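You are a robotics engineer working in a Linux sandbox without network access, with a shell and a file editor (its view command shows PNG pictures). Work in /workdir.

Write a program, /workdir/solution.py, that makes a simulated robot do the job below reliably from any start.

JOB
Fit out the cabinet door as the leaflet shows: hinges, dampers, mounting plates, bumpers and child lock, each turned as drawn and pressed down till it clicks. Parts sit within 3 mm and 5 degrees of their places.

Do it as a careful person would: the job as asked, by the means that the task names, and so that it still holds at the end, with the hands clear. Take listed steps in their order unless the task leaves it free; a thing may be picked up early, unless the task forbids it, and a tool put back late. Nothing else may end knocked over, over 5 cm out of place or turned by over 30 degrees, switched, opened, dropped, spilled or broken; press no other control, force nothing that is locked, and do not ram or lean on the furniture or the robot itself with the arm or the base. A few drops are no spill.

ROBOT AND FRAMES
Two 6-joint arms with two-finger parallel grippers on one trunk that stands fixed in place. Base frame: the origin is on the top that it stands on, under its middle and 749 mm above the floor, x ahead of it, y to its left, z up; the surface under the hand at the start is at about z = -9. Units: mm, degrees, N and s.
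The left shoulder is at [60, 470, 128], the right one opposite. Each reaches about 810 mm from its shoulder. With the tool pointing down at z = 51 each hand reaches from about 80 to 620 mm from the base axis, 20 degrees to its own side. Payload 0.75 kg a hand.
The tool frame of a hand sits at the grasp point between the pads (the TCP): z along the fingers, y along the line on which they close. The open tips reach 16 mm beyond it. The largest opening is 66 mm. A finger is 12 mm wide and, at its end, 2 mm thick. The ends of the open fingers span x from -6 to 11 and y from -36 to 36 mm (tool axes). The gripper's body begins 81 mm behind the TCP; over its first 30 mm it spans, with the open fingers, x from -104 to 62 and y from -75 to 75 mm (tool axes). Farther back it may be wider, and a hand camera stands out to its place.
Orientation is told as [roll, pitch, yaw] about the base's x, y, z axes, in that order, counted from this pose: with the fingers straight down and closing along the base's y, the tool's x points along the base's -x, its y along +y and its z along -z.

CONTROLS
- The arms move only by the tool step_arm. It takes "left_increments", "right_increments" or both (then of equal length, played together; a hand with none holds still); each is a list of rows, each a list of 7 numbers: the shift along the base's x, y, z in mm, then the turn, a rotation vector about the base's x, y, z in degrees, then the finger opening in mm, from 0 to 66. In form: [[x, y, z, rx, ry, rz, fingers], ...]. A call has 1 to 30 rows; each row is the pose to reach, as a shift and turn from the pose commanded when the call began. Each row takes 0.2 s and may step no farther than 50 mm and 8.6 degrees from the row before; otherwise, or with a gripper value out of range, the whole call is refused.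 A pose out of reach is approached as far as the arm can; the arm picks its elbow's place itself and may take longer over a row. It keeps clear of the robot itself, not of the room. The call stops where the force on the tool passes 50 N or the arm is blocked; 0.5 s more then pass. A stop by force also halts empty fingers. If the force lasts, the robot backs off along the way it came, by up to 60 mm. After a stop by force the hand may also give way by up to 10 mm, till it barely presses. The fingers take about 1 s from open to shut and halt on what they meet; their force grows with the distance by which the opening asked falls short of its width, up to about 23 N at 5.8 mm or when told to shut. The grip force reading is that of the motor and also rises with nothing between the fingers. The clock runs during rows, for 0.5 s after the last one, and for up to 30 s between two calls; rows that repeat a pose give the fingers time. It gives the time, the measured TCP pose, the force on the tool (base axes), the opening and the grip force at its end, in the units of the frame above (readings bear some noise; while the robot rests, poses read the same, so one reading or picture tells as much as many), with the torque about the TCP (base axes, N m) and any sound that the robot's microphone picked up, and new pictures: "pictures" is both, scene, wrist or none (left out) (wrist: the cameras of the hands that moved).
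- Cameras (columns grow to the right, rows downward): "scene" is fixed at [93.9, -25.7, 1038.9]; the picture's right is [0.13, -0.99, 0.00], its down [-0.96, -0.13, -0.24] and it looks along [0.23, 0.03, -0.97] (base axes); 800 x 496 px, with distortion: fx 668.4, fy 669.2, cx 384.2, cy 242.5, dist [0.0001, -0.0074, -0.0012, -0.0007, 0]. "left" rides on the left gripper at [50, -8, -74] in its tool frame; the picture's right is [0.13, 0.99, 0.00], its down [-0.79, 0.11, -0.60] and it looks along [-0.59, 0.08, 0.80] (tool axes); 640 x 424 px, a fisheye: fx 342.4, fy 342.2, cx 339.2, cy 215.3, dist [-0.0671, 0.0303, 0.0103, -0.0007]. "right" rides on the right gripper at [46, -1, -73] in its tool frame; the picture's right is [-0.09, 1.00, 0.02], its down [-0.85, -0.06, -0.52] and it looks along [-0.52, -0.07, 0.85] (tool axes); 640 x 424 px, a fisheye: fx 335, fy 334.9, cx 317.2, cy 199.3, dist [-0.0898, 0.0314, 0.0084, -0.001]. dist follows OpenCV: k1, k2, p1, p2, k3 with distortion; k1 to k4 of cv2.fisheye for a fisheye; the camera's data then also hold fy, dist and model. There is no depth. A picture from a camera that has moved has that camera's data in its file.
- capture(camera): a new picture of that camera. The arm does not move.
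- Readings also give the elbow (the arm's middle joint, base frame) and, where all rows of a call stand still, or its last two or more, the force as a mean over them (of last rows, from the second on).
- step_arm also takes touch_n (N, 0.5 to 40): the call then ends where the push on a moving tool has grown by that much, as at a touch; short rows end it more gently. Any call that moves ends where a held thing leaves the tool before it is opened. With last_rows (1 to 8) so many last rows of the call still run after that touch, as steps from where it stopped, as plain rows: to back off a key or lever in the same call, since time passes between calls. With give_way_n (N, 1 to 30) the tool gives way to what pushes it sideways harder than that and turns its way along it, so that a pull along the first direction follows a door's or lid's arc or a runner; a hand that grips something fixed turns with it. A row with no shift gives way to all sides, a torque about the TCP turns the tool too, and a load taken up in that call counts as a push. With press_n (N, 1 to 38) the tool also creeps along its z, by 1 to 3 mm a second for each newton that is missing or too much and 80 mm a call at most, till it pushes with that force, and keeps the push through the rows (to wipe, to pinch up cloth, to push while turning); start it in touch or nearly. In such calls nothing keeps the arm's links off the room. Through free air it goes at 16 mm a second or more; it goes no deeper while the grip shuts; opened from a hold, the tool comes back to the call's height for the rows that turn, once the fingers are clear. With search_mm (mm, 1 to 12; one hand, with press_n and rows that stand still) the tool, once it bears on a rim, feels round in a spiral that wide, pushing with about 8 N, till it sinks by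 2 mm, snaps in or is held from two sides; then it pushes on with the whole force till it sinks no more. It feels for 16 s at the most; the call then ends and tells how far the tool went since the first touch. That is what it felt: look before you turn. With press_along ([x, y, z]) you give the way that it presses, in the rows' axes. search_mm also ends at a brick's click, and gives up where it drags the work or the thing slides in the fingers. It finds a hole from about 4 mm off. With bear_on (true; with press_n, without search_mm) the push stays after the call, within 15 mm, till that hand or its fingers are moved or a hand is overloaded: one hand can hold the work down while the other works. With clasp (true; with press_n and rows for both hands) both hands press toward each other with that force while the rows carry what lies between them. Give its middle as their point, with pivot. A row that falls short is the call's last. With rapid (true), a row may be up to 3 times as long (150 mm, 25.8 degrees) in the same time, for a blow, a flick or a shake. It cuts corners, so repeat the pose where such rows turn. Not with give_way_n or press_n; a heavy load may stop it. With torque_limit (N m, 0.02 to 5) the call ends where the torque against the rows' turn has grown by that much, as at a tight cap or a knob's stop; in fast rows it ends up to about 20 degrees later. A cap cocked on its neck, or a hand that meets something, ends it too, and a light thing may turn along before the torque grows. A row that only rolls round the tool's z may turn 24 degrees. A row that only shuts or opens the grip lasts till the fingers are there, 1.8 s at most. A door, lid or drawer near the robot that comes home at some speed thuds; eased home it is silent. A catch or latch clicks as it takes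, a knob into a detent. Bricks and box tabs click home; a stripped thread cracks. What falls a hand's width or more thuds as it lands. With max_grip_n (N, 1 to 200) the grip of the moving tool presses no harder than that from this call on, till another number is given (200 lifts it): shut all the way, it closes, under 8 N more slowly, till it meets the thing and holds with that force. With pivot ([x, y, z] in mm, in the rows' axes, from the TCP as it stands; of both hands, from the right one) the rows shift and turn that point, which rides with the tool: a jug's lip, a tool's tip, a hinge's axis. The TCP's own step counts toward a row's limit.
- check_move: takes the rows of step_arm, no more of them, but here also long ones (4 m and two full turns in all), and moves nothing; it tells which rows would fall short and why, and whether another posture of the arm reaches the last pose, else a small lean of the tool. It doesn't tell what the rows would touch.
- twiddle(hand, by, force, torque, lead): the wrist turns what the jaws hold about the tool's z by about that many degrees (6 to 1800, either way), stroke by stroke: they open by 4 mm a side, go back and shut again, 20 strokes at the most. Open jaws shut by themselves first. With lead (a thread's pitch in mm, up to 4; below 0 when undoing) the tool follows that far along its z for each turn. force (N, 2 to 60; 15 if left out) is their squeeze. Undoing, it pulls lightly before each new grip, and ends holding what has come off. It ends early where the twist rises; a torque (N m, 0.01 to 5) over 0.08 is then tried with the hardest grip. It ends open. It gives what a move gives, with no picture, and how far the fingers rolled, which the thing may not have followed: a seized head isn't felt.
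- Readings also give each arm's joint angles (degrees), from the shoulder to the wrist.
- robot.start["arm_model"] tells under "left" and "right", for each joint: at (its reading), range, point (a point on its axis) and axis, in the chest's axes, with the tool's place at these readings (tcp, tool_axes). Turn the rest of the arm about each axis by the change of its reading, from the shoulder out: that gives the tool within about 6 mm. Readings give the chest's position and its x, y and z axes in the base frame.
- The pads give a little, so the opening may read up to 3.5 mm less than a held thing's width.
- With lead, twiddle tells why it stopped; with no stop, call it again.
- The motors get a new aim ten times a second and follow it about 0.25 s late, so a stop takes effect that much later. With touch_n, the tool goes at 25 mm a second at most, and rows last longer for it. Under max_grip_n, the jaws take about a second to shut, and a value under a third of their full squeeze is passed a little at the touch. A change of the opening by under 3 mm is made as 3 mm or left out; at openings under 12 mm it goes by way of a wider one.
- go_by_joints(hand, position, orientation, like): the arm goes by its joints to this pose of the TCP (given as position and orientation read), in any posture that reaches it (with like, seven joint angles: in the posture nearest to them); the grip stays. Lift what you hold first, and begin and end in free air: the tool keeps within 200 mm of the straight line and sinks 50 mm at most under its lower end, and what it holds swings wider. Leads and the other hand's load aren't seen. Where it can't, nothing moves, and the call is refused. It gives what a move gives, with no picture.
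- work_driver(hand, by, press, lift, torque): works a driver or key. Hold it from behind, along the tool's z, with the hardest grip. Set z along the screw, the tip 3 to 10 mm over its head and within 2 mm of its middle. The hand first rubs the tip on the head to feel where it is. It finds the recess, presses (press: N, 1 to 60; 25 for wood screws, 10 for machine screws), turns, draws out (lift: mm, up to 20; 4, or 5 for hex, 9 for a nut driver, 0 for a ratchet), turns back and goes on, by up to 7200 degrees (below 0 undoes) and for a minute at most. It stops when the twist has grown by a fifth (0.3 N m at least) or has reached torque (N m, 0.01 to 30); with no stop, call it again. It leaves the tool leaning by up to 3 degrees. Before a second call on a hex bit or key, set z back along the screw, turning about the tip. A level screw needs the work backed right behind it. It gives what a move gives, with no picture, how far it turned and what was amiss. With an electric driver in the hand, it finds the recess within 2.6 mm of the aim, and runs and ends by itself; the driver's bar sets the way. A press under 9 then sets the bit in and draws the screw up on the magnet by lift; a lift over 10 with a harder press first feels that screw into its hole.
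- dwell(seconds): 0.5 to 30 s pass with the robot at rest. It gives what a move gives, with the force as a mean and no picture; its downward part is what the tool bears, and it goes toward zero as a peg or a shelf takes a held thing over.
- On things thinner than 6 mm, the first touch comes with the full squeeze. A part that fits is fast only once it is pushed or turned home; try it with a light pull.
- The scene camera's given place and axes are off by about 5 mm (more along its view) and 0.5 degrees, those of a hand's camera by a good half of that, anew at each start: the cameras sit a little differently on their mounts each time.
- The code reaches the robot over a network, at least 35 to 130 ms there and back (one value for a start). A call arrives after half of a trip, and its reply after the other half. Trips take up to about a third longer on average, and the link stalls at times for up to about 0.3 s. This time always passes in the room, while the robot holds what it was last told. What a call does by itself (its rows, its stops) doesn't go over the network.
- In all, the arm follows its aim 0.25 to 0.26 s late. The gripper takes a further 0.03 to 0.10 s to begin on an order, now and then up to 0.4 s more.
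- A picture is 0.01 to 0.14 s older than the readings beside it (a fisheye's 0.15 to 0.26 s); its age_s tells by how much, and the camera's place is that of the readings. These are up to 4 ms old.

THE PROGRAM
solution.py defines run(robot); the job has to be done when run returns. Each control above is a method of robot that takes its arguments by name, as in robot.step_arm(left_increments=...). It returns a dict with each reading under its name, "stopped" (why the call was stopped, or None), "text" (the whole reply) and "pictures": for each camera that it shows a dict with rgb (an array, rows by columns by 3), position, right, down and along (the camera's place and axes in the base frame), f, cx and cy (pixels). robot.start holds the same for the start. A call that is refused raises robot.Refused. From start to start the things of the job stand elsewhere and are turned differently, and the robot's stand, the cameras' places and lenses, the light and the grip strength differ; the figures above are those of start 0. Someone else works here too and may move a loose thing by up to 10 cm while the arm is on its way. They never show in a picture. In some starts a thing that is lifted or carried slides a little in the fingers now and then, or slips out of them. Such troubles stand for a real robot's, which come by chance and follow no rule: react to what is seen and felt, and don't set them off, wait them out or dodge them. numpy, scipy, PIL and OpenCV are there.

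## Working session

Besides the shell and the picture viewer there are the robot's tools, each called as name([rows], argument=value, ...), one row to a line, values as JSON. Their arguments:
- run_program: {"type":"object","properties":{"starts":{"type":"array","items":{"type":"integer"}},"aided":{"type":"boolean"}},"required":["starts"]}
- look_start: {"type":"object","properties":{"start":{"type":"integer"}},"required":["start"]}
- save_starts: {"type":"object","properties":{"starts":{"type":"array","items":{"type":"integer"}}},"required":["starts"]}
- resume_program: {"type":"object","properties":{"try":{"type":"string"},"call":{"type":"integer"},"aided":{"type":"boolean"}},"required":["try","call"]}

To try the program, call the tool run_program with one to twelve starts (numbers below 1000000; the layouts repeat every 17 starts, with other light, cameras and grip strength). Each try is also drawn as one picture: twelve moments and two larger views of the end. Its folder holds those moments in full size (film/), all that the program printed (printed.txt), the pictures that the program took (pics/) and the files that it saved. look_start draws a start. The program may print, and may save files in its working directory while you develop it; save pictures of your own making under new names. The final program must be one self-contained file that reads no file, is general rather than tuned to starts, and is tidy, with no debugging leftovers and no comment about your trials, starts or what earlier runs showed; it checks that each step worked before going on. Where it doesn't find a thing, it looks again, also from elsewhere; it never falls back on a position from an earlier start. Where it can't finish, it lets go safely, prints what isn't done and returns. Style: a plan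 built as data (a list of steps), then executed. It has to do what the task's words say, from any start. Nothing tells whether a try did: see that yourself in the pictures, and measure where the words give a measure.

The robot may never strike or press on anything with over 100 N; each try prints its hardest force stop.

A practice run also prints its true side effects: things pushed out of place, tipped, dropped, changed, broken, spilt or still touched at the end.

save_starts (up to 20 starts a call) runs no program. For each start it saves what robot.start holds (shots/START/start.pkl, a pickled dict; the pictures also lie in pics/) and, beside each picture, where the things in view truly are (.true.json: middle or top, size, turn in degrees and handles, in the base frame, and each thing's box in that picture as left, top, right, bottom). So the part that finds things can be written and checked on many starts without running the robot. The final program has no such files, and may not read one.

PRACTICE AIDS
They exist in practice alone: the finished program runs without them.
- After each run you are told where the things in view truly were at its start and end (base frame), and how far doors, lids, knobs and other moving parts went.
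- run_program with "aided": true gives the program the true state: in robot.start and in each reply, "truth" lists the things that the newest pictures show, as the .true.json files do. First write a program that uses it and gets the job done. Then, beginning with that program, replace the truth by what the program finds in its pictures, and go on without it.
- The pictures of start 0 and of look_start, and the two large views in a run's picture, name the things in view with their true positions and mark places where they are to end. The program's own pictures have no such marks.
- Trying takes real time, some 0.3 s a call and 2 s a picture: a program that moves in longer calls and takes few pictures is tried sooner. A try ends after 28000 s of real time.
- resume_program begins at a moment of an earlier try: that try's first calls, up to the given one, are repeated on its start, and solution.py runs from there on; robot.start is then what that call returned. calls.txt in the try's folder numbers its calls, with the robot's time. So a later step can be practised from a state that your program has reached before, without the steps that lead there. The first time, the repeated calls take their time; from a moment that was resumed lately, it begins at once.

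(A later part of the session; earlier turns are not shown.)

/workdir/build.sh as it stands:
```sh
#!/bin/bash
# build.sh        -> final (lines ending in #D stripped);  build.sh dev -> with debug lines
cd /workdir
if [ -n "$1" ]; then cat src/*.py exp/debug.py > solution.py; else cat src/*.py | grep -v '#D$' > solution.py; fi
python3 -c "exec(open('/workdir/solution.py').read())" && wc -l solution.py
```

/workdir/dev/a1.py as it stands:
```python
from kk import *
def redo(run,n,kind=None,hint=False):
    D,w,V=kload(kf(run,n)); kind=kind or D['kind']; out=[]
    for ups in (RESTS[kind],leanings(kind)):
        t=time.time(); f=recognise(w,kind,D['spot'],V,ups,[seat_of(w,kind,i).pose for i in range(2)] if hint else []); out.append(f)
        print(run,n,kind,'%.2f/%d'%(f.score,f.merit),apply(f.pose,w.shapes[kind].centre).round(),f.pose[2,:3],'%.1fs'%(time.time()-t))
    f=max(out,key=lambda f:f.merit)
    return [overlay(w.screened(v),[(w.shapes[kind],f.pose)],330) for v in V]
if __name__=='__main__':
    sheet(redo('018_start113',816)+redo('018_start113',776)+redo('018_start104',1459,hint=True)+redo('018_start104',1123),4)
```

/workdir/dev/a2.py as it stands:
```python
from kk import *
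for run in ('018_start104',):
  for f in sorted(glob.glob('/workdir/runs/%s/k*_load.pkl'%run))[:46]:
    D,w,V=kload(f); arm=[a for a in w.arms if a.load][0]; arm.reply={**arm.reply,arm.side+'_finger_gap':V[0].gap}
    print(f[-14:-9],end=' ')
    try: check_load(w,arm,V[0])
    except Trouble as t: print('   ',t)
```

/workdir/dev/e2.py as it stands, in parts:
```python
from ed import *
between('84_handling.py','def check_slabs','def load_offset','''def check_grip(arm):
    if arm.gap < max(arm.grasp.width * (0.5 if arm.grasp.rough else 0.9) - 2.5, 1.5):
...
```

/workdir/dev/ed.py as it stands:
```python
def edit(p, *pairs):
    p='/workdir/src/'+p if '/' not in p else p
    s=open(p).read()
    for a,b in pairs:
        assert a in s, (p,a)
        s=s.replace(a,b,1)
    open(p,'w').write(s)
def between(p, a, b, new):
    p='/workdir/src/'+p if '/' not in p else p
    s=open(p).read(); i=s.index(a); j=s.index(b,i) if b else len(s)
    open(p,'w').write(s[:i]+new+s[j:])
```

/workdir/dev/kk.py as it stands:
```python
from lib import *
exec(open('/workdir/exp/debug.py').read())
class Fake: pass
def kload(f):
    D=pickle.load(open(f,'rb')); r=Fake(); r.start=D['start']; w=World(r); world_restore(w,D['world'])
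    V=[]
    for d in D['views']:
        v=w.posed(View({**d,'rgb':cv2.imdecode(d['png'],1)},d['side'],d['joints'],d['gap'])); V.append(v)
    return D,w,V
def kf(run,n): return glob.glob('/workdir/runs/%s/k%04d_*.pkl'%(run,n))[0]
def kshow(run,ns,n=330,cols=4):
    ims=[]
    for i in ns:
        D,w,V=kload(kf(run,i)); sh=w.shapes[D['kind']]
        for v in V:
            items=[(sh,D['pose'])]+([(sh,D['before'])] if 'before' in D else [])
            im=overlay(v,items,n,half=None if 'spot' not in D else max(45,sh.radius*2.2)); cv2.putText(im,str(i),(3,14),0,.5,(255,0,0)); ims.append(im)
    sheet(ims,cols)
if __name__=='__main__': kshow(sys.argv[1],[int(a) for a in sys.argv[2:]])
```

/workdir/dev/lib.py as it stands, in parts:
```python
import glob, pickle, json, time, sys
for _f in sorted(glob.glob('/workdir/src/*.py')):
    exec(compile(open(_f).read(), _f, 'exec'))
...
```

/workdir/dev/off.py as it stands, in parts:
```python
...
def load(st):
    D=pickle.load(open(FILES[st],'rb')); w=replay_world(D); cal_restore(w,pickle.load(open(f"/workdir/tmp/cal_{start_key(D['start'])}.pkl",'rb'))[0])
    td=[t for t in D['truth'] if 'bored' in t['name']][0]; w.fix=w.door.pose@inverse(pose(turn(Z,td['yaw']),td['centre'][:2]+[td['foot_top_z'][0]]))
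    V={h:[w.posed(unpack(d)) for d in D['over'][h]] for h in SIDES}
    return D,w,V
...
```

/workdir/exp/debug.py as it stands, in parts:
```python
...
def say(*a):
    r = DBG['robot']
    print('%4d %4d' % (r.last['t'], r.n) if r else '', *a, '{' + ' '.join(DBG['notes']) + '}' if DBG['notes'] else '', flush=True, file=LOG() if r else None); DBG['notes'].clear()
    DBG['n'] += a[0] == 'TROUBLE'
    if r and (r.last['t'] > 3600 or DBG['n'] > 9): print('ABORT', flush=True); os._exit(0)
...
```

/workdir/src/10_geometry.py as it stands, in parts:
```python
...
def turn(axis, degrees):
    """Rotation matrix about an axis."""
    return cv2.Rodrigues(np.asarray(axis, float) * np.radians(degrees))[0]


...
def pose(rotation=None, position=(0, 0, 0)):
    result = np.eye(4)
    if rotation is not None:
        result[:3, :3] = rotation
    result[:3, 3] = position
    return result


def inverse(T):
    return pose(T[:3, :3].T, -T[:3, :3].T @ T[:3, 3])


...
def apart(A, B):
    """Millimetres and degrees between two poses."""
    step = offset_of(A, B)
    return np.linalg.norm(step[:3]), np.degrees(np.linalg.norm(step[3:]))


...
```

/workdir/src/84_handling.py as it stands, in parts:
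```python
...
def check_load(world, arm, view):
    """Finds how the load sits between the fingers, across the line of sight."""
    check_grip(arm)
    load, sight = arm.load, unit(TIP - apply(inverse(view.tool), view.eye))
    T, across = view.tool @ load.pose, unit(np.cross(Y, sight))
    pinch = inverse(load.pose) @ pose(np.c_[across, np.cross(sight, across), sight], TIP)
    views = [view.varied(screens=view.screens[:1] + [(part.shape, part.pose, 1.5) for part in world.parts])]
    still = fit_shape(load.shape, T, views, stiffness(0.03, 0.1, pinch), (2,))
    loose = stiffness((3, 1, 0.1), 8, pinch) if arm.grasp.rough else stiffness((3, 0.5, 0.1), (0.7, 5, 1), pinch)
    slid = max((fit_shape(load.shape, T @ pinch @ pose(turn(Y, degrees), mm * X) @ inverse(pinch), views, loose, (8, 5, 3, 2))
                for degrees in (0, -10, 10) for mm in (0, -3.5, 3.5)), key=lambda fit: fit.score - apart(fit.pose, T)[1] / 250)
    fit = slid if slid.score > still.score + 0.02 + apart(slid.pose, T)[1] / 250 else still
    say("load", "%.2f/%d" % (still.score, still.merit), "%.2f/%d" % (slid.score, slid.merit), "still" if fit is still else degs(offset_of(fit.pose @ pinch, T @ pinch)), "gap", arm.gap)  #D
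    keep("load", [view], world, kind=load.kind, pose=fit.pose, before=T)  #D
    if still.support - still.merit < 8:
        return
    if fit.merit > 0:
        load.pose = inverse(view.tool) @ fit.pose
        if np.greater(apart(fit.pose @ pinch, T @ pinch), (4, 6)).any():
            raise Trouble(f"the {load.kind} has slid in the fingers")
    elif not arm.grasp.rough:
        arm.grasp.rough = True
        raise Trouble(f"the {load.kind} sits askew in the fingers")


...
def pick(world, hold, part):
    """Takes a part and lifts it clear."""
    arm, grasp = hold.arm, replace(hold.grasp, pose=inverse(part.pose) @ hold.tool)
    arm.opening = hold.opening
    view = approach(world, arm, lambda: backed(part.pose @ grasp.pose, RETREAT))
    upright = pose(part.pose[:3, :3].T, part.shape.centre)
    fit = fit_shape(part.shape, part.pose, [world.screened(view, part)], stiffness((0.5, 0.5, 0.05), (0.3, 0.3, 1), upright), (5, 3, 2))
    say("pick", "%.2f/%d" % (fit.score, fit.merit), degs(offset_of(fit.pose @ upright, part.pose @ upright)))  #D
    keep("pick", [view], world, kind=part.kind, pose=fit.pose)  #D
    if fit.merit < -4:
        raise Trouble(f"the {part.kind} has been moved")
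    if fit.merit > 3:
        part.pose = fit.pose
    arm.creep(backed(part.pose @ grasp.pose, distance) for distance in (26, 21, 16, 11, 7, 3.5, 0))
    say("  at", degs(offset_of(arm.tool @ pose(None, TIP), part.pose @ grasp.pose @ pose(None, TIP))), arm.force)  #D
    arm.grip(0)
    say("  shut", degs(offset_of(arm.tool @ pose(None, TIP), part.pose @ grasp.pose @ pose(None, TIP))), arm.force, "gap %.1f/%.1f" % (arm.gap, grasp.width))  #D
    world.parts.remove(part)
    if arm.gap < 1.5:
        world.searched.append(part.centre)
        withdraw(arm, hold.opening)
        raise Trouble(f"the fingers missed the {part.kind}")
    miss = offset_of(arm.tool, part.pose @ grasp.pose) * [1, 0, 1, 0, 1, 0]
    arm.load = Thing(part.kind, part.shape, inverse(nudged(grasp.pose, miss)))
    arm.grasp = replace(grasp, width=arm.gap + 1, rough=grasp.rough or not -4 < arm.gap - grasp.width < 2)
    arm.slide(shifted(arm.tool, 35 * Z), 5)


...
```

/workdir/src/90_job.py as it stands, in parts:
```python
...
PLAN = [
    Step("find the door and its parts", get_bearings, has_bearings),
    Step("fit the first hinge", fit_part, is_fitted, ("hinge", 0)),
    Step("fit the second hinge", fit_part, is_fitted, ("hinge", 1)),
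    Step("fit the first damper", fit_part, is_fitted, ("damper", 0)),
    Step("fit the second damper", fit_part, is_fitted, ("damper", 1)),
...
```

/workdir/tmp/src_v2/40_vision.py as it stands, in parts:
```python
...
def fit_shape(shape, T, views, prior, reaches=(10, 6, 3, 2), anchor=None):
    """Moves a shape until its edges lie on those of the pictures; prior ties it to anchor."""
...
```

```bash
cd /workdir/dev && sed -i "s#^for _f in sorted(glob.glob('/workdir/src/\*.py')):#for _f in sorted(glob.glob('/workdir/src/*.py')) + ['/workdir/exp/debug.py']:#" lib.py && sed -i "/exp\/debug.py/d" kk.py && export OMP_NUM_THREADS=1 OPENBLAS_NUM_THREADS=1 && python3 a2.py | cut -c1-100
```

```text
k0203  load 0.47/18 0.56/32 [ 1.54 -0.    0.01  0.12 -2.08  0.11] gap 17.9 
k0210  load 0.61/40 0.61/42 still gap 17.9 
k0415  load 0.62/56 0.64/60 [ 0.31 -0.02  0.06  0.06  0.15  0.02] gap 17.9 
k0422  load 0.62/56 0.63/57 still gap 17.9 
k0524  load 0.54/22 0.57/25 [-0.1  -0.06 -0.04  0.6  -0.98  0.53] gap 23.0 
k0530  load 0.56/23 0.59/27 [ 0.12 -0.12 -0.03  0.52 -0.59 -0.91] gap 23.0 
k0569  load 0.53/16 0.58/20 [-0.49  0.12  0.09 -0.89 -1.93  0.58] gap 23.0 
k0576  load 0.62/17 0.66/19 [-0.01  0.14  0.73 -0.5   0.35  0.12] gap 23.0 
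k0658  load 0.49/7 0.60/13 [-0.26  0.08  0.75 -0.1   0.12 -0.77] gap 23.0 
k0664  load 0.61/10 0.60/10 still gap 23.0 
k0666  load 0.41/2 0.61/10 [ 3.27  0.11 -0.54 -0.26 15.66  0.35] gap 23.0 
    the damper has slid in the fingers
k0672  load 0.40/4 0.61/18 [ 3.2  -0.11  0.28  0.46 15.02  0.27] gap 23.0 
    the damper has slid in the fingers
k0674  load 0.61/18 0.62/19 still gap 23.0 
k0680  load 0.61/10 0.61/10 still gap 23.0 
k0789  load 0.56/8 0.59/11 still gap 23.0 
k0796  load 0.60/9 0.62/10 still gap 23.0 
k0798  load 0.35/0 0.62/10 [ 3.01  0.16 -0.49 -0.36 15.86  0.09] gap 23.0 
    the damper has slid in the fingers
k0807  load 0.37/1 0.56/17 [ 2.34 -0.12  0.26  0.36 12.16 -0.34] gap 23.0 
    the damper has slid in the fingers
k0813  load 0.56/8 0.63/11 [-0.07  0.24  0.13 -0.47  0.81  0.85] gap 23.0 
k0815  load 0.39/1 0.61/10 [ 3.14  0.16 -0.49 -0.46 17.31  0.85] gap 23.0 
    the damper has slid in the fingers
k0822  load 0.13/-17 0.33/-1 [ 0.88 -0.21  0.22 -0.8  -2.1  -0.67] gap 23.0 
    the damper sits askew in the fingers
k0824  load 0.13/-17 0.36/1 [ 0.88  0.07  0.25  5.   -2.29 -0.72] gap 23.0 
k0830  load 0.18/-13 0.36/1 [  1.31  -0.61   0.88  -3.82 -12.16  -0.22] gap 23.0 
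    the damper has slid in the fingers
k0874  load 0.55/17 0.56/18 still gap 23.0 
k0881  load 0.57/15 0.60/18 [-0.27  0.17  0.06 -0.55 -1.21  0.44] gap 23.0 
k0975  load 0.45/10 0.54/20 [ 0.34  0.22  0.02 -0.45 -0.82  0.98] gap 23.4 
k0981  load 0.57/23 0.59/24 still gap 23.4 
k1025  load 0.45/11 0.54/22 [ 0.26  0.14 -0.04 -0.09 -0.62  0.82] gap 23.0 
k1031  load 0.00/0 0.00/0 still gap 23.0 
k1033  load 0.00/0 0.00/0 still gap 23.0 
k1040  load 0.55/22 0.55/22 still gap 23.0 
k1079  load 0.55/17 0.57/19 still gap 23.0 
k1086  load 0.60/9 0.64/10 [ 0.27  0.08 -0.   -0.13  1.72  0.09] gap 23.0 
k1088  load 0.42/2 0.63/7 [ 3.34  0.19 -0.    0.01 -0.31  0.39] gap 23.0 
k1096  load 0.14/-16 0.45/9 [  2.55  -0.13  -0.16  -0.46 -18.26  -0.25] gap 23.0 
    the damper has slid in the fingers
k1098  load 0.45/9 0.45/9 still gap 23.0 
k1104  load 0.18/-14 0.43/7 [ 1.89  0.24  0.49 -0.02  0.04  0.35] gap 23.0 
k1240  load 0.56/22 0.57/24 still gap 23.0 
k1247  load 0.00/0 0.00/0 still gap 23.0 
k1249  load 0.00/0 0.00/0 still gap 23.0 
k1255  load 0.50/16 0.54/20 still gap 23.0 
k1295  load 0.53/16 0.60/22 [ 0.36  0.03  0.26 -0.31  0.37  0.03] gap 23.0 
k1301  load 0.61/10 0.66/12 [ 0.27  0.04  0.21 -0.12  1.65 -0.05] gap 23.0 
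k1303  load 0.41/2 0.65/11 [ 3.22  0.06  0.1  -0.08 16.21 -0.48] gap 23.0 
    the damper has slid in the fingers
k1310  load 0.26/-6 0.47/10 [  1.49  -0.35  -0.2   -0.65 -20.81   0.51] gap 23.0 
    the damper has slid in the fingers
k1312  load 0.47/10 0.51/14 still gap 23.0 
```

```bash
cd /workdir/dev && cat > e3.py <<'EOF'
from ed import *
between('84_handling.py','    slid = max(','    say("load"','''    fits = [fit_shape(load.shape, T @ pinch @ pose(turn(Y, degrees), mm * X) @ inverse(pinch), views, loose, (8, 5, 3, 2))
            for degrees in (0, -10, 10) for mm in (0, -3.5, 3.5)]
    fit = max([still] + fits, key=lambda fit: fit.merit + 2 * (fit is still) - apart(fit.pose, T)[1] / 3)
''')
edit('84_handling.py',('(slid.score, slid.merit)','(fit.score, fit.merit)'))
EOF
python3 e3.py; cd ..; ./build.sh dev; ls tmp/USE_CACHE
cat > lg <<'EOF'
#!/bin/bash
sed 's/{[dlr] [0-9][^}<:]*}//; s/[dlr] [01]\.[0-9][0-9]\/-\?[0-9]* [0-9.]* \?//g; s/  */ /g; s/\[ /[/g; s/-0\. /0 /g; s/\. / /g' /workdir/runs/$1/log.txt | cut -c1-${3:-190} | sed -n "${2:-1,\$}p"
EOF
chmod +x lg
```

```text
2279 solution.pyls: cannot access 'tmp/USE_CACHE': No such file or directory
```

run_program(starts=[121,122,126,127,131,134,135,137], aided=true)

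```text
start 121: the program ran to its end; ended at 1 s after 10 calls; force stops 0; side effects: none; picture: runs/019_start121/film.png
truly, at the start (base frame, mm): bored cabinet door middle [273.0, -39.0, 1.0], turned 86.0 degrees; cup hinge middle [378.0, 245.0, 43.0], turned -102.0 degrees; cup hinge middle [356.0, -301.0, 43.0], turned -91.0 degrees; hinge damper middle [254.0, 146.0, 1.0], turned 90.0 degrees; hinge damper middle [440.0, -286.0, 4.0], turned 93.0 degrees; mounting plate middle [315.0, 315.0, 41.0], turned -107.0 degrees; mounting plate middle [300.0, -338.0, 41.0], turned 91.0 degrees; door bumper middle [227.0, 225.0, 15.0], turned 117.0 degrees; door bumper middle [213.0, -247.0, 15.0], turned 149.0 degrees; child lock middle [211.0, -338.0, 30.0], turned -91.0 degrees; second hinge board middle [288.0, -299.0, 9.0], turned -91.0 degrees; door leaflet middle [557.0, -181.0, 115.0], turned -96.0 degrees; first hinge board middle [312.0, 259.0, 9.0], turned -102.0 degrees
truly, at the end (base frame, mm): bored cabinet door middle [273.0, -39.0, 1.0], turned 86.0 degrees; cup hinge middle [378.0, 245.0, 43.0], turned -102.0 degrees; cup hinge middle [356.0, -301.0, 43.0], turned -91.0 degrees; hinge damper middle [254.0, 146.0, 1.0], turned 90.0 degrees; hinge damper middle [440.0, -286.0, 4.0], turned 93.0 degrees; mounting plate middle [315.0, 315.0, 41.0], turned -107.0 degrees; mounting plate middle [300.0, -338.0, 41.0], turned 91.0 degrees; door bumper middle [227.0, 225.0, 15.0], turned 117.0 degrees; door bumper middle [213.0, -247.0, 15.0], turned 149.0 degrees; child lock middle [211.0, -338.0, 30.0], turned -91.0 degrees; second hinge board middle [288.0, -299.0, 9.0], turned -91.0 degrees; door leaflet middle [557.0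, -181.0, 115.0], turned -96.0 degrees; first hinge board middle [312.0, 259.0, 9.0], turned -102.0 degrees
find the door and its parts: it found no way there; nothing moved
find the door and its parts: it found no way there; nothing moved
find the door and its parts: it found no way there; nothing moved
find the door and its parts: it found no way there; nothing moved
find the door and its parts: it found no way there; nothing moved
find the door and its parts: it found no way there; nothing moved
find the door and its parts: it found no way there; nothing moved
find the door and its parts: it found no way there; nothing moved
find the door and its parts: it found no way there; nothing moved
find the door and its parts: it found no way there; nothing moved
ABORT

start 122: the program ran to its end; ended at 2021 s after 1350 calls; force stops 0; side effects: none; picture: runs/019_start122/film.png
truly, at the start (base frame, mm): bored cabinet door middle [313.0, 44.0, 4.0], turned -3.0 degrees; cup hinge middle [387.0, 293.0, 46.0], turned -103.0 degrees; cup hinge middle [357.0, -220.0, 46.0], turned -82.0 degrees; hinge damper middle [258.0, 188.0, 7.0], turned -2.0 degrees; hinge damper middle [244.0, -351.0, 7.0], turned 3.0 degrees; mounting plate middle [348.0, 340.0, 44.0], turned 51.0 degrees; mounting plate middle [307.0, -258.0, 44.0], turned 108.0 degrees; door bumper middle [236.0, 276.0, 18.0], turned -75.0 degrees; door bumper middle [216.0, -136.0, 1.0], turned -166.0 degrees; child lock middle [182.0, -370.0, 7.0], turned 171.0 degrees; second hinge board middle [290.0, -228.0, 12.0], turned -84.0 degrees; first hinge board middle [322.0, 308.0, 12.0], turned -103.0 degrees
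truly, at the end (base frame, mm): bored cabinet door middle [312.0, 43.0, 4.0], turned -4.0 degrees; cup hinge middle [410.0, 131.0, 43.0], turned -4.0 degrees; cup hinge middle [228.0, 144.0, 43.0], turned -4.0 degrees; hinge damper middle [409.0, 120.0, 23.0], turned -4.0 degrees; hinge damper middle [228.0, 133.0, 23.0], turned -3.0 degrees; mounting plate middle [412.0, 156.0, 63.0], turned -3.0 degrees; mounting plate middle [230.0, 170.0, 63.0], turned -4.0 degrees; door bumper middle [172.0, -46.0, 15.0], turned -109.0 degrees; door bumper middle [438.0, -66.0, 15.0], turned 163.0 degrees; child lock middle [306.0, -43.0, 30.0], turned -4.0 degrees; first hinge board middle [321.0, 308.0, 12.0], turned -103.0 degrees; second hinge board middle [290.0, -228.0, 12.0], turned -84.0 degrees
fit the second hinge: the hinge sits askew in the fingers
The door is fitted out.

start 126: the program ran to its end; ended at 2218 s after 1480 calls; force stops 0; side effects: none; picture: runs/019_start126/film.png
truly, at the start (base frame, mm): bored cabinet door middle [345.0, 53.0, 2.0], turned -85.0 degrees; cup hinge middle [249.0, 418.0, 15.0], turned -35.0 degrees; cup hinge middle [449.0, -217.0, 45.0], turned -83.0 degrees; hinge damper middle [410.0, 269.0, 25.0], turned 58.0 degrees; hinge damper middle [366.0, -174.0, 22.0], turned 174.0 degrees; mounting plate middle [277.0, 360.0, 44.0], turned 97.0 degrees; mounting plate middle [383.0, -245.0, 44.0], turned 106.0 degrees; door bumper middle [440.0, 272.0, -2.0], turned -165.0 degrees; door bumper middle [438.0, -114.0, -1.0], turned -75.0 degrees; child lock middle [304.0, -279.0, 32.0], turned -83.0 degrees; second hinge board middle [378.0, -226.0, 10.0], turned -83.0 degrees; door leaflet middle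 [616.0, 60.0, 115.0], turned -86.0 degrees; first hinge board middle [307.0, 312.0, 10.0], turned -85.0 degrees
truly, at the end (base frame, mm): bored cabinet door middle [345.0, 53.0, 2.0], turned -85.0 degrees; cup hinge middle [436.0, 158.0, 42.0], turned -84.0 degrees; cup hinge middle [453.0, -33.0, 42.0], turned -85.0 degrees; hinge damper middle [424.0, 157.0, 21.0], turned -85.0 degrees; hinge damper middle [442.0, -34.0, 21.0], turned -86.0 degrees; mounting plate middle [462.0, 160.0, 64.0], turned -84.0 degrees; mounting plate middle [480.0, -31.0, 64.0], turned -84.0 degrees; door bumper middle [228.0, 184.0, 13.0], turned -142.0 degrees; door bumper middle [253.0, -96.0, 13.0], turned -46.0 degrees; child lock middle [255.0, 45.0, 29.0], turned -85.0 degrees; first hinge board middle [307.0, 312.0, 10.0], turned -85.0 degrees; second hinge board middle [378.0, -227.0, 10.0], turned -83.0 degrees
The door is fitted out.

start 127: the program ran to its end; ended at 2201 s after 1389 calls; force stops 0; side effects: none; picture: runs/019_start127/film.png
truly, at the start (base frame, mm): bored cabinet door middle [377.0, 76.0, 4.0], turned -179.0 degrees; cup hinge middle [396.0, 374.0, 48.0], turned -89.0 degrees; cup hinge middle [417.0, -232.0, 48.0], turned -96.0 degrees; hinge damper middle [463.0, 350.0, 5.0], turned -2.0 degrees; hinge damper middle [302.0, -393.0, 3.0], turned -87.0 degrees; mounting plate middle [349.0, 409.0, 46.0], turned 72.0 degrees; mounting plate middle [360.0, -245.0, 46.0], turned 69.0 degrees; door bumper middle [361.0, 220.0, 1.0], turned 74.0 degrees; door bumper middle [346.0, -172.0, 16.0], turned -175.0 degrees; child lock middle [287.0, -335.0, 7.0], turned -129.0 degrees; door leaflet middle [644.0, 11.0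, 117.0], turned -90.0 degrees; second hinge board middle [347.0, -224.0, 12.0], turned -96.0 degrees; first hinge board middle [325.0, 373.0, 12.0], turned -89.0 degrees
truly, at the end (base frame, mm): bored cabinet door middle [376.0, 75.0, 4.0], turned -179.0 degrees; cup hinge middle [283.0, -26.0, 45.0], turned -179.0 degrees; cup hinge middle [473.0, -22.0, 46.0], turned -179.0 degrees; hinge damper middle [473.0, -11.0, 25.0], turned -179.0 degrees; hinge damper middle [283.0, -14.0, 24.0], turned -179.0 degrees; mounting plate middle [283.0, -52.0, 66.0], turned -178.0 degrees; mounting plate middle [474.0, -49.0, 68.0], turned -179.0 degrees; door bumper middle [514.0, 181.0, 16.0], turned -173.0 degrees; door bumper middle [235.0, 177.0, 16.0], turned -177.0 degrees; child lock middle [375.0, 165.0, 31.0], turned -179.0 degrees; first hinge board middle [325.0, 373.0, 12.0], turned -89.0 degrees; second hinge board middle [346.0, -225.0, 12.0], turned -96.0 degrees
fit the first hinge: the hinge sits askew in the fingers
fit the first hinge: the hinge sits askew in the fingers
fit the second bumper: the bumper has slid in the fingers
fit the second bumper: the bumper has slid in the fingers
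fit the child lock: the lock has slid in the fingers
fit the child lock: the lock has slid in the fingers
fit the child lock: the lock has slid in the fingers
The door is fitted out.

start 131: the program ran to its end; ended at 3601 s after 2395 calls; force stops 0; side effects: none; picture: runs/019_start131/film.png
truly, at the start (base frame, mm): bored cabinet door middle [403.0, 64.0, 5.0], turned -82.0 degrees; cup hinge middle [361.0, 346.0, 46.0], turned -88.0 degrees; cup hinge middle [434.0, -216.0, 46.0], turned -83.0 degrees; hinge damper middle [288.0, 293.0, 24.0], turned 111.0 degrees; hinge damper middle [531.0, -173.0, 3.0], turned 114.0 degrees; mounting plate middle [277.0, 369.0, 45.0], turned 94.0 degrees; mounting plate middle [375.0, -270.0, 45.0], turned 91.0 degrees; door bumper middle [430.0, 346.0, 1.0], turned 71.0 degrees; door bumper middle [333.0, -126.0, 1.0], turned 41.0 degrees; child lock middle [295.0, -269.0, 34.0], turned -85.0 degrees; second hinge board middle [367.0, -222.0, 12.0], turned -85.0 degrees; door leaflet middle [640.0, 24.0, 121.0], turned -84.0 degrees; first hinge board middle [293.0, 344.0, 12.0], turned -88.0 degrees
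truly, at the end (base frame, mm): bored cabinet door middle [404.0, 63.0, 5.0], turned -83.0 degrees; cup hinge middle [486.0, 166.0, 43.0], turned -83.0 degrees; cup hinge middle [510.0, -15.0, 43.0], turned -83.0 degrees; hinge damper middle [475.0, 164.0, 23.0], turned -83.0 degrees; hinge damper middle [499.0, -16.0, 23.0], turned -83.0 degrees; mounting plate middle [511.0, 169.0, 64.0], turned -83.0 degrees; mounting plate middle [535.0, -11.0, 64.0], turned -83.0 degrees; door bumper middle [288.0, 182.0, 16.0], turned -140.0 degrees; door bumper middle [323.0, -82.0, 16.0], turned 172.0 degrees; child lock middle [319.0, 52.0, 31.0], turned -83.0 degrees; first hinge board middle [293.0, 344.0, 12.0], turned -88.0 degrees; second hinge board middle [365.0, -223.0, 12.0], turned -85.0 degrees
fit the first damper: the damper does not go in
fit the second bumper: no bumper is to be seen
fit the second bumper: no bumper is to be seen
fit the second bumper: no bumper is to be seen
fit the second bumper: no bumper is to be seen
fit the second bumper: no bumper is to be seen
ABORT

start 134: the program ran to its end; ended at 1406 s after 944 calls; force stops 0; side effects: none; picture: runs/019_start134/film.png
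truly, at the start (base frame, mm): bored cabinet door middle [341.0, 24.0, 3.0], turned -85.0 degrees; cup hinge middle [375.0, 290.0, 46.0], turned -87.0 degrees; cup hinge middle [474.0, -173.0, 16.0], turned -136.0 degrees; hinge damper middle [403.0, 403.0, 3.0], turned -107.0 degrees; hinge damper middle [264.0, -363.0, 3.0], turned -125.0 degrees; mounting plate middle [296.0, 351.0, 45.0], turned 80.0 degrees; mounting plate middle [346.0, -300.0, 45.0], turned 108.0 degrees; door bumper middle [444.0, 216.0, -1.0], turned -148.0 degrees; door bumper middle [407.0, -222.0, 12.0], turned -5.0 degrees; child lock middle [272.0, -286.0, 33.0], turned -85.0 degrees; first hinge board middle [303.0, 287.0, 11.0], turned -87.0 degrees; second hinge board middle [349.0, -237.0, 11.0], turned -85.0 degrees
truly, at the end (base frame, mm): bored cabinet door middle [341.0, 24.0, 3.0], turned -85.0 degrees; cup hinge middle [433.0, 129.0, 43.0], turned -85.0 degrees; cup hinge middle [449.0, -63.0, 43.0], turned -85.0 degrees; hinge damper middle [421.0, 128.0, 22.0], turned -85.0 degrees; hinge damper middle [264.0, -363.0, 3.0], turned -125.0 degrees; mounting plate middle [296.0, 351.0, 45.0], turned 80.0 degrees; mounting plate middle [346.0, -300.0, 45.0], turned 108.0 degrees; door bumper middle [486.0, 226.0, -1.0], turned -152.0 degrees; door bumper middle [407.0, -222.0, 12.0], turned -5.0 degrees; child lock middle [272.0, -286.0, 33.0], turned -85.0 degrees; second hinge board middle [349.0, -237.0, 11.0], turned -85.0 degrees; first hinge board middle [303.0, 287.0, 11.0], turned -87.0 degrees; door leaflet middle [616.0, 30.0, 120.0], turned -85.0 degrees
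fit the first hinge: the left arm stopped: stopped in row 8 (left hand): the held thing left the tool; the commanded pose is now the measured one
fit the first hinge: the hinge has slipped out of the left hand
fit the second damper: the fingers missed the damper
fit the second damper: row 13 steps farther than a row can; nothing moved
fit the second damper: row 13 steps farther than a row can; nothing moved
fit the second damper: row 13 steps farther than a row can; nothing moved
fit the second damper: row 13 steps farther than a row can; nothing moved
fit the second damper: row 13 steps farther than a row can; nothing moved
fit the second damper: row 13 steps farther than a row can; nothing moved
fit the second damper: row 13 steps farther than a row can; nothing moved
ABORT

start 135: the program ran to its end; ended at 981 s after 652 calls; force stops 0; side effects: dr hinge1 is still touched; picture: runs/019_start135/film.png
truly, at the start (base frame, mm): bored cabinet door middle [328.0, 83.0, 10.0], turned -180.0 degrees; cup hinge middle [369.0, 341.0, 51.0], turned -79.0 degrees; cup hinge middle [407.0, -118.0, 20.0], turned 4.0 degrees; hinge damper middle [305.0, 442.0, 12.0], turned 27.0 degrees; hinge damper middle [363.0, -321.0, 10.0], turned -17.0 degrees; mounting plate middle [315.0, 379.0, 49.0], turned 97.0 degrees; mounting plate middle [309.0, -241.0, 49.0], turned 114.0 degrees; door bumper middle [301.0, 228.0, 7.0], turned -93.0 degrees; door bumper middle [296.0, -320.0, 8.0], turned -155.0 degrees; child lock middle [220.0, -269.0, 38.0], turned -82.0 degrees; second hinge board middle [287.0, -219.0, 18.0], turned -82.0 degrees; first hinge board middle [304.0, 332.0, 18.0], turned -82.0 degrees; door leaflet middle [582.0, -51.0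, 123.0], turned -92.0 degrees
truly, at the end (base frame, mm): bored cabinet door middle [328.0, 83.0, 10.0], turned -180.0 degrees; cup hinge middle [418.0, -50.0, 28.0], turned -180.0 degrees; cup hinge middle [422.0, -427.0, 184.0], turned -178.0 degrees; hinge damper middle [305.0, 442.0, 12.0], turned 27.0 degrees; hinge damper middle [363.0, -321.0, 10.0], turned -17.0 degrees; mounting plate middle [315.0, 379.0, 49.0], turned 97.0 degrees; mounting plate middle [309.0, -241.0, 49.0], turned 114.0 degrees; door bumper middle [301.0, 228.0, 7.0], turned -93.0 degrees; door bumper middle [296.0, -320.0, 8.0], turned -155.0 degrees; child lock middle [220.0, -269.0, 38.0], turned -82.0 degrees; first hinge board middle [304.0, 332.0, 18.0], turned -82.0 degrees; second hinge board middle [287.0, -219.0, 18.0], turned -82.0 degrees; door leaflet middle [582.0, -51.0, 123.0], turned -92.0 degrees
fit the first hinge: the hinge is not where it was
fit the first hinge: the hinge does not meet the rim of its hole
fit the first hinge: the hinge has slid in the fingers
fit the first hinge: the hinge does not meet the rim of its hole
fit the first hinge: the hinge sits askew in the fingers
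fit the first hinge: the hinge does not meet the rim of its hole
fit the first hinge: the hinge sits askew in the fingers
fit the first hinge: the hinge does not meet the rim of its hole
fit the first hinge: the hinge sits askew in the fingers
fit the first hinge: the hinge has slid in the fingers
ABORT

start 137: the program ran to its end; ended at 1616 s after 1179 calls; force stops 0; side effects: dr damper0 is still touched; picture: runs/019_start137/film.png
truly, at the start (base frame, mm): bored cabinet door middle [333.0, 44.0, 3.0], turned 173.0 degrees; cup hinge middle [366.0, 329.0, 42.0], turned -98.0 degrees; cup hinge middle [374.0, -216.0, 42.0], turned -103.0 degrees; hinge damper middle [421.0, 306.0, 3.0], turned -108.0 degrees; hinge damper middle [318.0, -155.0, 21.0], turned -130.0 degrees; mounting plate middle [321.0, 375.0, 41.0], turned 80.0 degrees; mounting plate middle [304.0, -220.0, 41.0], turned 84.0 degrees; door bumper middle [276.0, 445.0, 1.0], turned 78.0 degrees; door bumper middle [418.0, -106.0, 0.0], turned -172.0 degrees; child lock middle [171.0, -229.0, 6.0], turned 56.0 degrees; second hinge board middle [313.0, -202.0, 10.0], turned -103.0 degrees; first hinge board middle [303.0, 338.0, 10.0], turned -98.0 degrees; door leaflet middle [605.0, 39.0, 123.0], turned -93.0 degrees
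truly, at the end (base frame, mm): bored cabinet door middle [326.0, 28.0, 3.0], turned 175.0 degrees; cup hinge middle [235.0, -54.0, 39.0], turned 175.0 degrees; cup hinge middle [404.0, -67.0, 39.0], turned 176.0 degrees; hinge damper middle [336.0, 495.0, 209.0], turned -86.0 degrees; hinge damper middle [405.0, -57.0, 22.0], turned 176.0 degrees; mounting plate middle [321.0, 375.0, 41.0], turned 80.0 degrees; mounting plate middle [304.0, -220.0, 41.0], turned 84.0 degrees; door bumper middle [276.0, 445.0, 1.0], turned 78.0 degrees; child lock middle [171.0, -229.0, 6.0], turned 56.0 degrees; first hinge board middle [303.0, 338.0, 10.0], turned -98.0 degrees; second hinge board middle [312.0, -202.0, 10.0], turned -103.0 degrees
fit the first damper: the damper has been moved
fit the first damper: the damper is not where it was
fit the first damper: the damper does not go in
fit the second damper: the damper does not meet the rim of its hole
fit the second damper: the damper sits askew in the fingers
fit the second damper: the door has been moved
fit the second damper: the damper is not where it was
fit the second damper: the damper does not meet the rim of its hole
fit the second damper: the door has been moved
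fit the second damper: the damper sits askew in the fingers
ABORT
```

```bash
cd /workdir; ./lg 019_start135
```

```text
 0 0 ===== find the door and its parts 
 86 58 verify 0.90 0.89 0.87 0.88 0.86 0.89 0.90 0.90 
 86 58 verify 0.90 0.89 0.93 0.90 0.91 0.92 0.89 0.94 
 192 144 bearings scale 0.990 [329 81 12.] 3 60 
 247 157 examine [292 -322 7.] bumper 4 1 0.65/36 up [0 0 -1.] 
 272 171 examine [304 226 7.] bumper 4 1 0.54/19 up [0 1 -0.] 
 272 171 lacking [] 
 272 171 ===== fit the first hinge 
 300 186 examine [408 -121 21.] hinge 4 2 0.61/184 up [-0.7 -0.7 0 ] off [-0.7 1.8 -0.1 3 -2.4 -8.8] 
 300 186 plan R~13 (408,-148)up-1-1+0 t0 o7 c1.6 > (355,82)up+0-1+0 t45^ o7 c2.4 | L18 t39v o7 c1.0 > SEAT t39^ o7 c0.8 
 331 193 pick 0.60/47 [0 0.1 0 0.1 0.3 -0.2] 
 339 200 at [0.8 -0.4 -1 0.1 0 0.1] [1.9 1.5 3 ] 
 340 201 shut [0.9 -0.3 -0.7 0 0 0.1] [1.1 -1.1 2.2] gap 12.2/13.4 
 344 204 loa/54 [0 -0.3 0 2.2 0 3 ] gap 12.2 
 344 204 release R~13 > (357,82)up+0-1+0 t45^ o7 c2.4 | L18 t39v o7 c1.0 > SEAT t39^ o7 c0.8 
 357 208 loa/55 still gap 12.2 
 360 211 loa/47 still gap 12.2 
 367 218 down [0.3 0.6 0.3] [-5.6 -5.8 5.1] clicks 0 
 399 235 examine [373 338 52.] hinge 4 1 0.62/129 up [0 0 1.] off [0.4 0.1 0.3 0.1 0 0.1] 
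 399 235 plan L18 (370,338)up+0+0+1 t19^ o7 c0.3 > SEAT t19^ o7 c0.3 
 414 242 pick 0.67/34 [0 0.2 0 -0.1 0 0.1] 
 421 249 at [-1.1 0.4 -0.4 -0.2 0 0.1] [0 -0.3 3.7] 
 423 250 shut [-0.8 -0.5 0.2 -0.2 -0.1 -0.3] [-1.9 -1 3.6] gap 16.9/17.6 
 426 253 loa/25 still gap 16.9 
 426 253 release L18 > SEAT t19^ o7 c0.3 
 438 257 loa/23 still gap 16.9 
 443 261 loa/25 still gap 16.9 
 452 269 gauge [2 -1.6 -0.3] sight -0.99 [5.9 -6.4 9.3] 
 460 276 tap [0 0.] [-0.3 -1.6 -1.5] [0.4 0.1 -0.1] [1.7 -1.2 6.5] 
 471 286 tap [0 0.] [0.8 0.1 -1.6] [0 0.1 0 ] [0.5 -1.6 3.6] {6:9.2 10:8.9 14:8.1}
 483 296 tap [-0.5 0 ] [0.5 0.7 -2 ] [0 0.2 -0.1] [-1.7 1.6 3.2] {6:8.8 10:8.6 14:8.3}
 495 306 tap [-0.5 0 ] [-0.1 0.1 -2.9] [-0.1 0.1 0 ] [1.7 -2.1 4.7] {6:8.9 10:8.9 14:8.2}
 506 316 tap [-1 0.] [-1.2 0.2 -3.1] [-0.2 0 0.1] [-0.8 -0.6 2.3] {6:7.7 10:7.2 14:7.2}
 518 326 tap [0.2 -0.8] [-0.1 -0.8 -4 ] [-0.2 0 -0.2] [-1.6 2.3 2.8] {6:7.2 10:7.1 14:6.7}
 522 329 down [-0.3 -5 4.7] [6.9 -9.1 14.1] clicks 0 {6:6.0 10:5.5 14:4.7}
 556 347 examine [417 -19 53.] hinge 4 2 0.00/0 up [0 0 1.] off [-0.2 1.6 27.2 0.2 -1.6 -179.1] 
 556 347 TROUBLE the hinge is not where it was 
 602 362 examine [330 83 39.] hinge 4 1 0.59/151 up [0 -1 0.2] off [0.1 0.1 0.8 -0.6 0.9 -0.5] 
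 602 362 plan L18 (356,82)up+0-1+0 t39v o7 c1.1 > SEAT t39^ o7 c0.8 
 613 369 pick 0.71/52 [-0.1 0 0 -0.5 0.3 0.1] 
 621 376 at [-0.4 0.1 0.4 -0.1 -0.3 -0.1] [-2.2 5.2 1.6] 
 622 377 shut [-0.8 0.1 1.1 0.1 -0.1 -0.2] [-2 3 0.6] gap 16.9/17.6 
 625 380 loa/37 still gap 16.9 
 625 380 release L18 > SEAT t39^ o7 c0.8 
 633 383 loa/36 [-0.3 0 -0.1 -0.1 0.3 0 ] gap 16.9 
 636 386 loa/20 [-0.8 0.1 0 -0.7 -2.8 -0.4] gap 16.9 
 642 391 gauge [3.9 -8.4 28.8] sight -1.00 [-1.8 4.4 17.4] 
 643 392 TROUBLE the hinge does not meet the rim of its hole 
 644 394 loa/2 [4.1 0 0.1 0.3 -11.2 0.8] gap 16.9 
 644 394 TROUBLE the hinge has slid in the fingers 
 645 396 loa/2 still gap 16.9 
 645 396 release L18 > SEAT t53^ o7 c1.4 
 648 399 loa/4 [0.1 -0.1 0 0.5 -0.3 -0.6] gap 16.9 
 651 402 loa/5 still gap 16.9 
 657 407 gauge [-0.8 -0.3 4.8] sight -0.98 [0 1.8 8.3] 
 666 414 tap [0 0.] [1.9 0.4 -0.3] [0.5 -0.2 0.3] [3.5 -0.5 7.7] 
 673 421 tap [0 0.] [-0.8 0.6 -0.5] [0.3 -0.3 0.2] [0.3 0.8 6.4] 
 682 428 tap [0.2 -0.2] [0.2 -0.6 -0.1] [0.4 0 0.1] [1.9 -0.2 5.6] 
 689 435 tap [0.2 0.5] [-1 -0.2 -0.7] [0.4 0.1 -0.2] [-0.2 2.3 5.6] 
 696 442 tap [0.5 0.5] [-0.2 1.4 -3.4] [-0.2 -0.2 0 ] [0.8 -1.1 3.1] 
 706 451 tap [0.5 0.2] [0 -1.1 -0.8] [0.4 0.1 -0.1] [0.4 1.9 5.8] {2:2.3 2:-5.3}
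 714 458 tap [0.5 0.2] [-0.4 0.2 -3.3] [-0.1 -0.4 0.1] [-0.2 1.2 3.5] 
 715 459 down [-2.1 1.1 0.7] [0.9 0 2.1] clicks 0 {2:0.7}
 747 477 examine [415 -11 49.] hinge 4 1 0.62/128 up [0 0 1.] off [-1.5 -13.2 10.5 -1.4 0.2 -2.5] 
 747 477 plan R18 (416,3)up+0+0+1 t11^ o7 c0.3 > SEAT t9^ o7 c0.3 
 754 483 pick 0.64/44 [-0.3 0.1 0 -0.1 -0.1 0.1] 
 762 490 at [0.6 -0.6 1.5 -0.1 0.1 0.1] [1.9 2.5 2.9] 
 764 491 shut [0.6 -0.9 1.8 -0.1 -0.1 0 ] [-4.9 -7.9 0.3] gap 16.9/17.6 
 767 494 loa/45 still gap 16.9 
 767 494 release R18 > SEAT t9^ o7 c0.3 
 770 497 loa/48 still gap 16.9 
 773 500 loa/43 [0 -0.1 0 0.2 0.7 -0.1] gap 16.9 
 779 505 gauge [3.8 5.5 23.5] sight -0.99 [-5.4 -4.9 18.7] 
 780 506 TROUBLE the hinge does not meet the rim of its hole 
 782 509 loa/-5 [0.7 0.4 -0.1 -0.5 6.8 -0.2] gap 17.3 
 782 509 TROUBLE the hinge sits askew in the fingers 
 783 511 loa/-7 [0.7 0.4 0 -0.5 6.8 -0.3] gap 17.3 
 783 511 release R~18 > (426,-429)up+0+0+1 t9^ o7 c0.1 | R18 t19^ o7 c0.3 > SEAT t20^ o7 c0.4 
 794 515 loa/-6 [0.4 1 0 0.1 6.8 -0.4] gap 17.3 
 797 518 loa/-5 [0.3 0.6 0 -0.2 6.8 -0.3] gap 17.3 
 810 530 down [-4.7 0.5 -20.1] [1.6 -0.3 2.8] clicks 0 
 832 545 examine [418 -428 13.] hinge 4 1 0.61/142 up [0 0 1.] off [-1.2 -9.3 25.6 0.8 -1.6 0.2] 
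 832 545 plan R18 (416,-438)up+0+0+1 t19^ o7 c0.3 > SEAT t20^ o7 c0.4 
 846 552 pick 0.69/52 [-0.1 0.5 0 -0.2 0 0 ] 
 854 559 at [0.3 -0.2 1.4 -0.1 0.3 -0.1] [1.6 0.5 2.6] 
 855 560 shut [-0.1 -0.2 2 -0.1 0.2 -0.1] [2.3 2.2 3.5] gap 16.9/17.6 
 858 563 loa/56 [0 -0.1 -0.1 -0.2 0 0 ] gap 16.9 
 858 563 release R18 > SEAT t20^ o7 c0.4 
 868 567 loa/44 still gap 16.9 
 872 570 loa/44 [0.1 -0.1 -0.1 0.4 0.4 -0.1] gap 16.9 
 877 575 gauge [3.5 9.6 27.5] sight -1.00 [3.2 3 22.4] 
 878 576 TROUBLE the hinge does not meet the rim of its hole 
 879 578 loa/-12 [-3.3 1.4 0 0.1 1.4 0.1] gap 16.9 
 879 578 TROUBLE the hinge sits askew in the fingers 
 880 580 loa/-10 [3.4 0.5 0 2.2 -0.1 -0.1] gap 16.9 
 880 580 release R~18 > (426,-426)up+0+0+1 t19^ o7 c0.3 | R18 t30^ o7 c0.4 > SEAT t30^ o7 c0.4 
 887 583 loa/-8 [3.4 0.5 0 1.9 0.4 -0.3] gap 16.9 
 891 586 loa/-7 [3.4 0.5 0 1.9 0.4 -0.3] gap 16.9 
 904 598 down [-8.3 -0.7 -19.9] [1.2 -0.5 2.5] clicks 0 
 927 615 examine [411 -428 12.] hinge 4 1 0.63/158 up [0 0 1.] off [-0.7 -0.1 27 0.6 2.6 -0.4] 
 927 615 plan R18 (411,-425)up+0+0+1 t29^ o7 c0.4 > SEAT t30^ o7 c0.4 
 942 622 pick 0.64/38 [0 0.2 0 -0.3 -0.4 0.1] 
 950 629 at [-1.9 -0.7 2.3 0.3 0 0.2] [-6.1 0.7 -0.3] 
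 952 630 shut [-1 0.3 1.9 0.5 0.2 0.1] [-6.7 0.6 0.3] gap 16.9/17.6 
 955 633 loa/47 [0.5 0 0 -0.1 0 0.1] gap 16.9 
 955 633 release R18 > SEAT t30^ o7 c1.2 
 961 636 loa/46 still gap 16.9 
 965 639 loa/33 [0 -0.1 0 0.8 -0.1 -0.1] gap 16.9 
 970 644 gauge [3.7 8.1 27.6] sight -1.00 [2.1 3.7 20.7] 
 972 645 TROUBLE the hinge does not meet the rim of its hole 
 973 647 loa/-3 [3.8 0.3 0.1 0.4 -10.8 0.9] gap 16.9 
 973 647 TROUBLE the hinge sits askew in the fingers 
 974 649 loa/-4 [2.8 0.6 0.2 2 -4.2 1.1] gap 16.9 
 974 649 release R~18 > (426,-426)up+0+0+1 t30^ o7 c0.4 | R18 t9v o7 c0.2 > SEAT t10v o7 c0.6 
 981 652 loa/2 [-1.6 0.6 -0.2 0.8 6.2 -0.6] gap 16.9 
 981 652 TROUBLE the hinge has slid in the fingers 
```

```bash
cd /workdir && head -c 900 runs/019_start121/calls.txt; echo; ./lg 019_start134 | tail -45 | head -24
```

```text
 r = getattr(s.r, k)(**kw); s.n += 1
 ~~~~~~~~~~~~^^
Refused: row 13 steps farther than a row can; nothing moved
 
1404 937 TROUBLE Traceback (most recent call last):
 File "solution.py", line 2199, in execute
 step.work(world, *step.details)
 ~~~~~~~~~^^^^^^^^^^^^^^^^^^^^^^
 File "solution.py", line 2120, in fit_part
 survey(world)
 ~~~~~~^^^^^^^
 File "solution.py", line 1550, in survey
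 views = [view for arm in world.arms for view in overflight(world, arm)]
 ~~~~~~~~~~^^^^^^^^^^^^
 File "solution.py", line 1182, in overflight
 world.travel(arm, arm.raised(arm.solve(T), 0))
 ~~~~~~~~~~~~^^^^^^^^^^^^^^^^^^^^^^^^^^^^^^^^^^
 File "solution.py", line 1047, in travel
 self.park(self.working)
 ~~~~~~~~~^^^^^^^^^^^^^^head: cannot open 'runs/019_start121/calls.txt' for reading: No such file or directory
```

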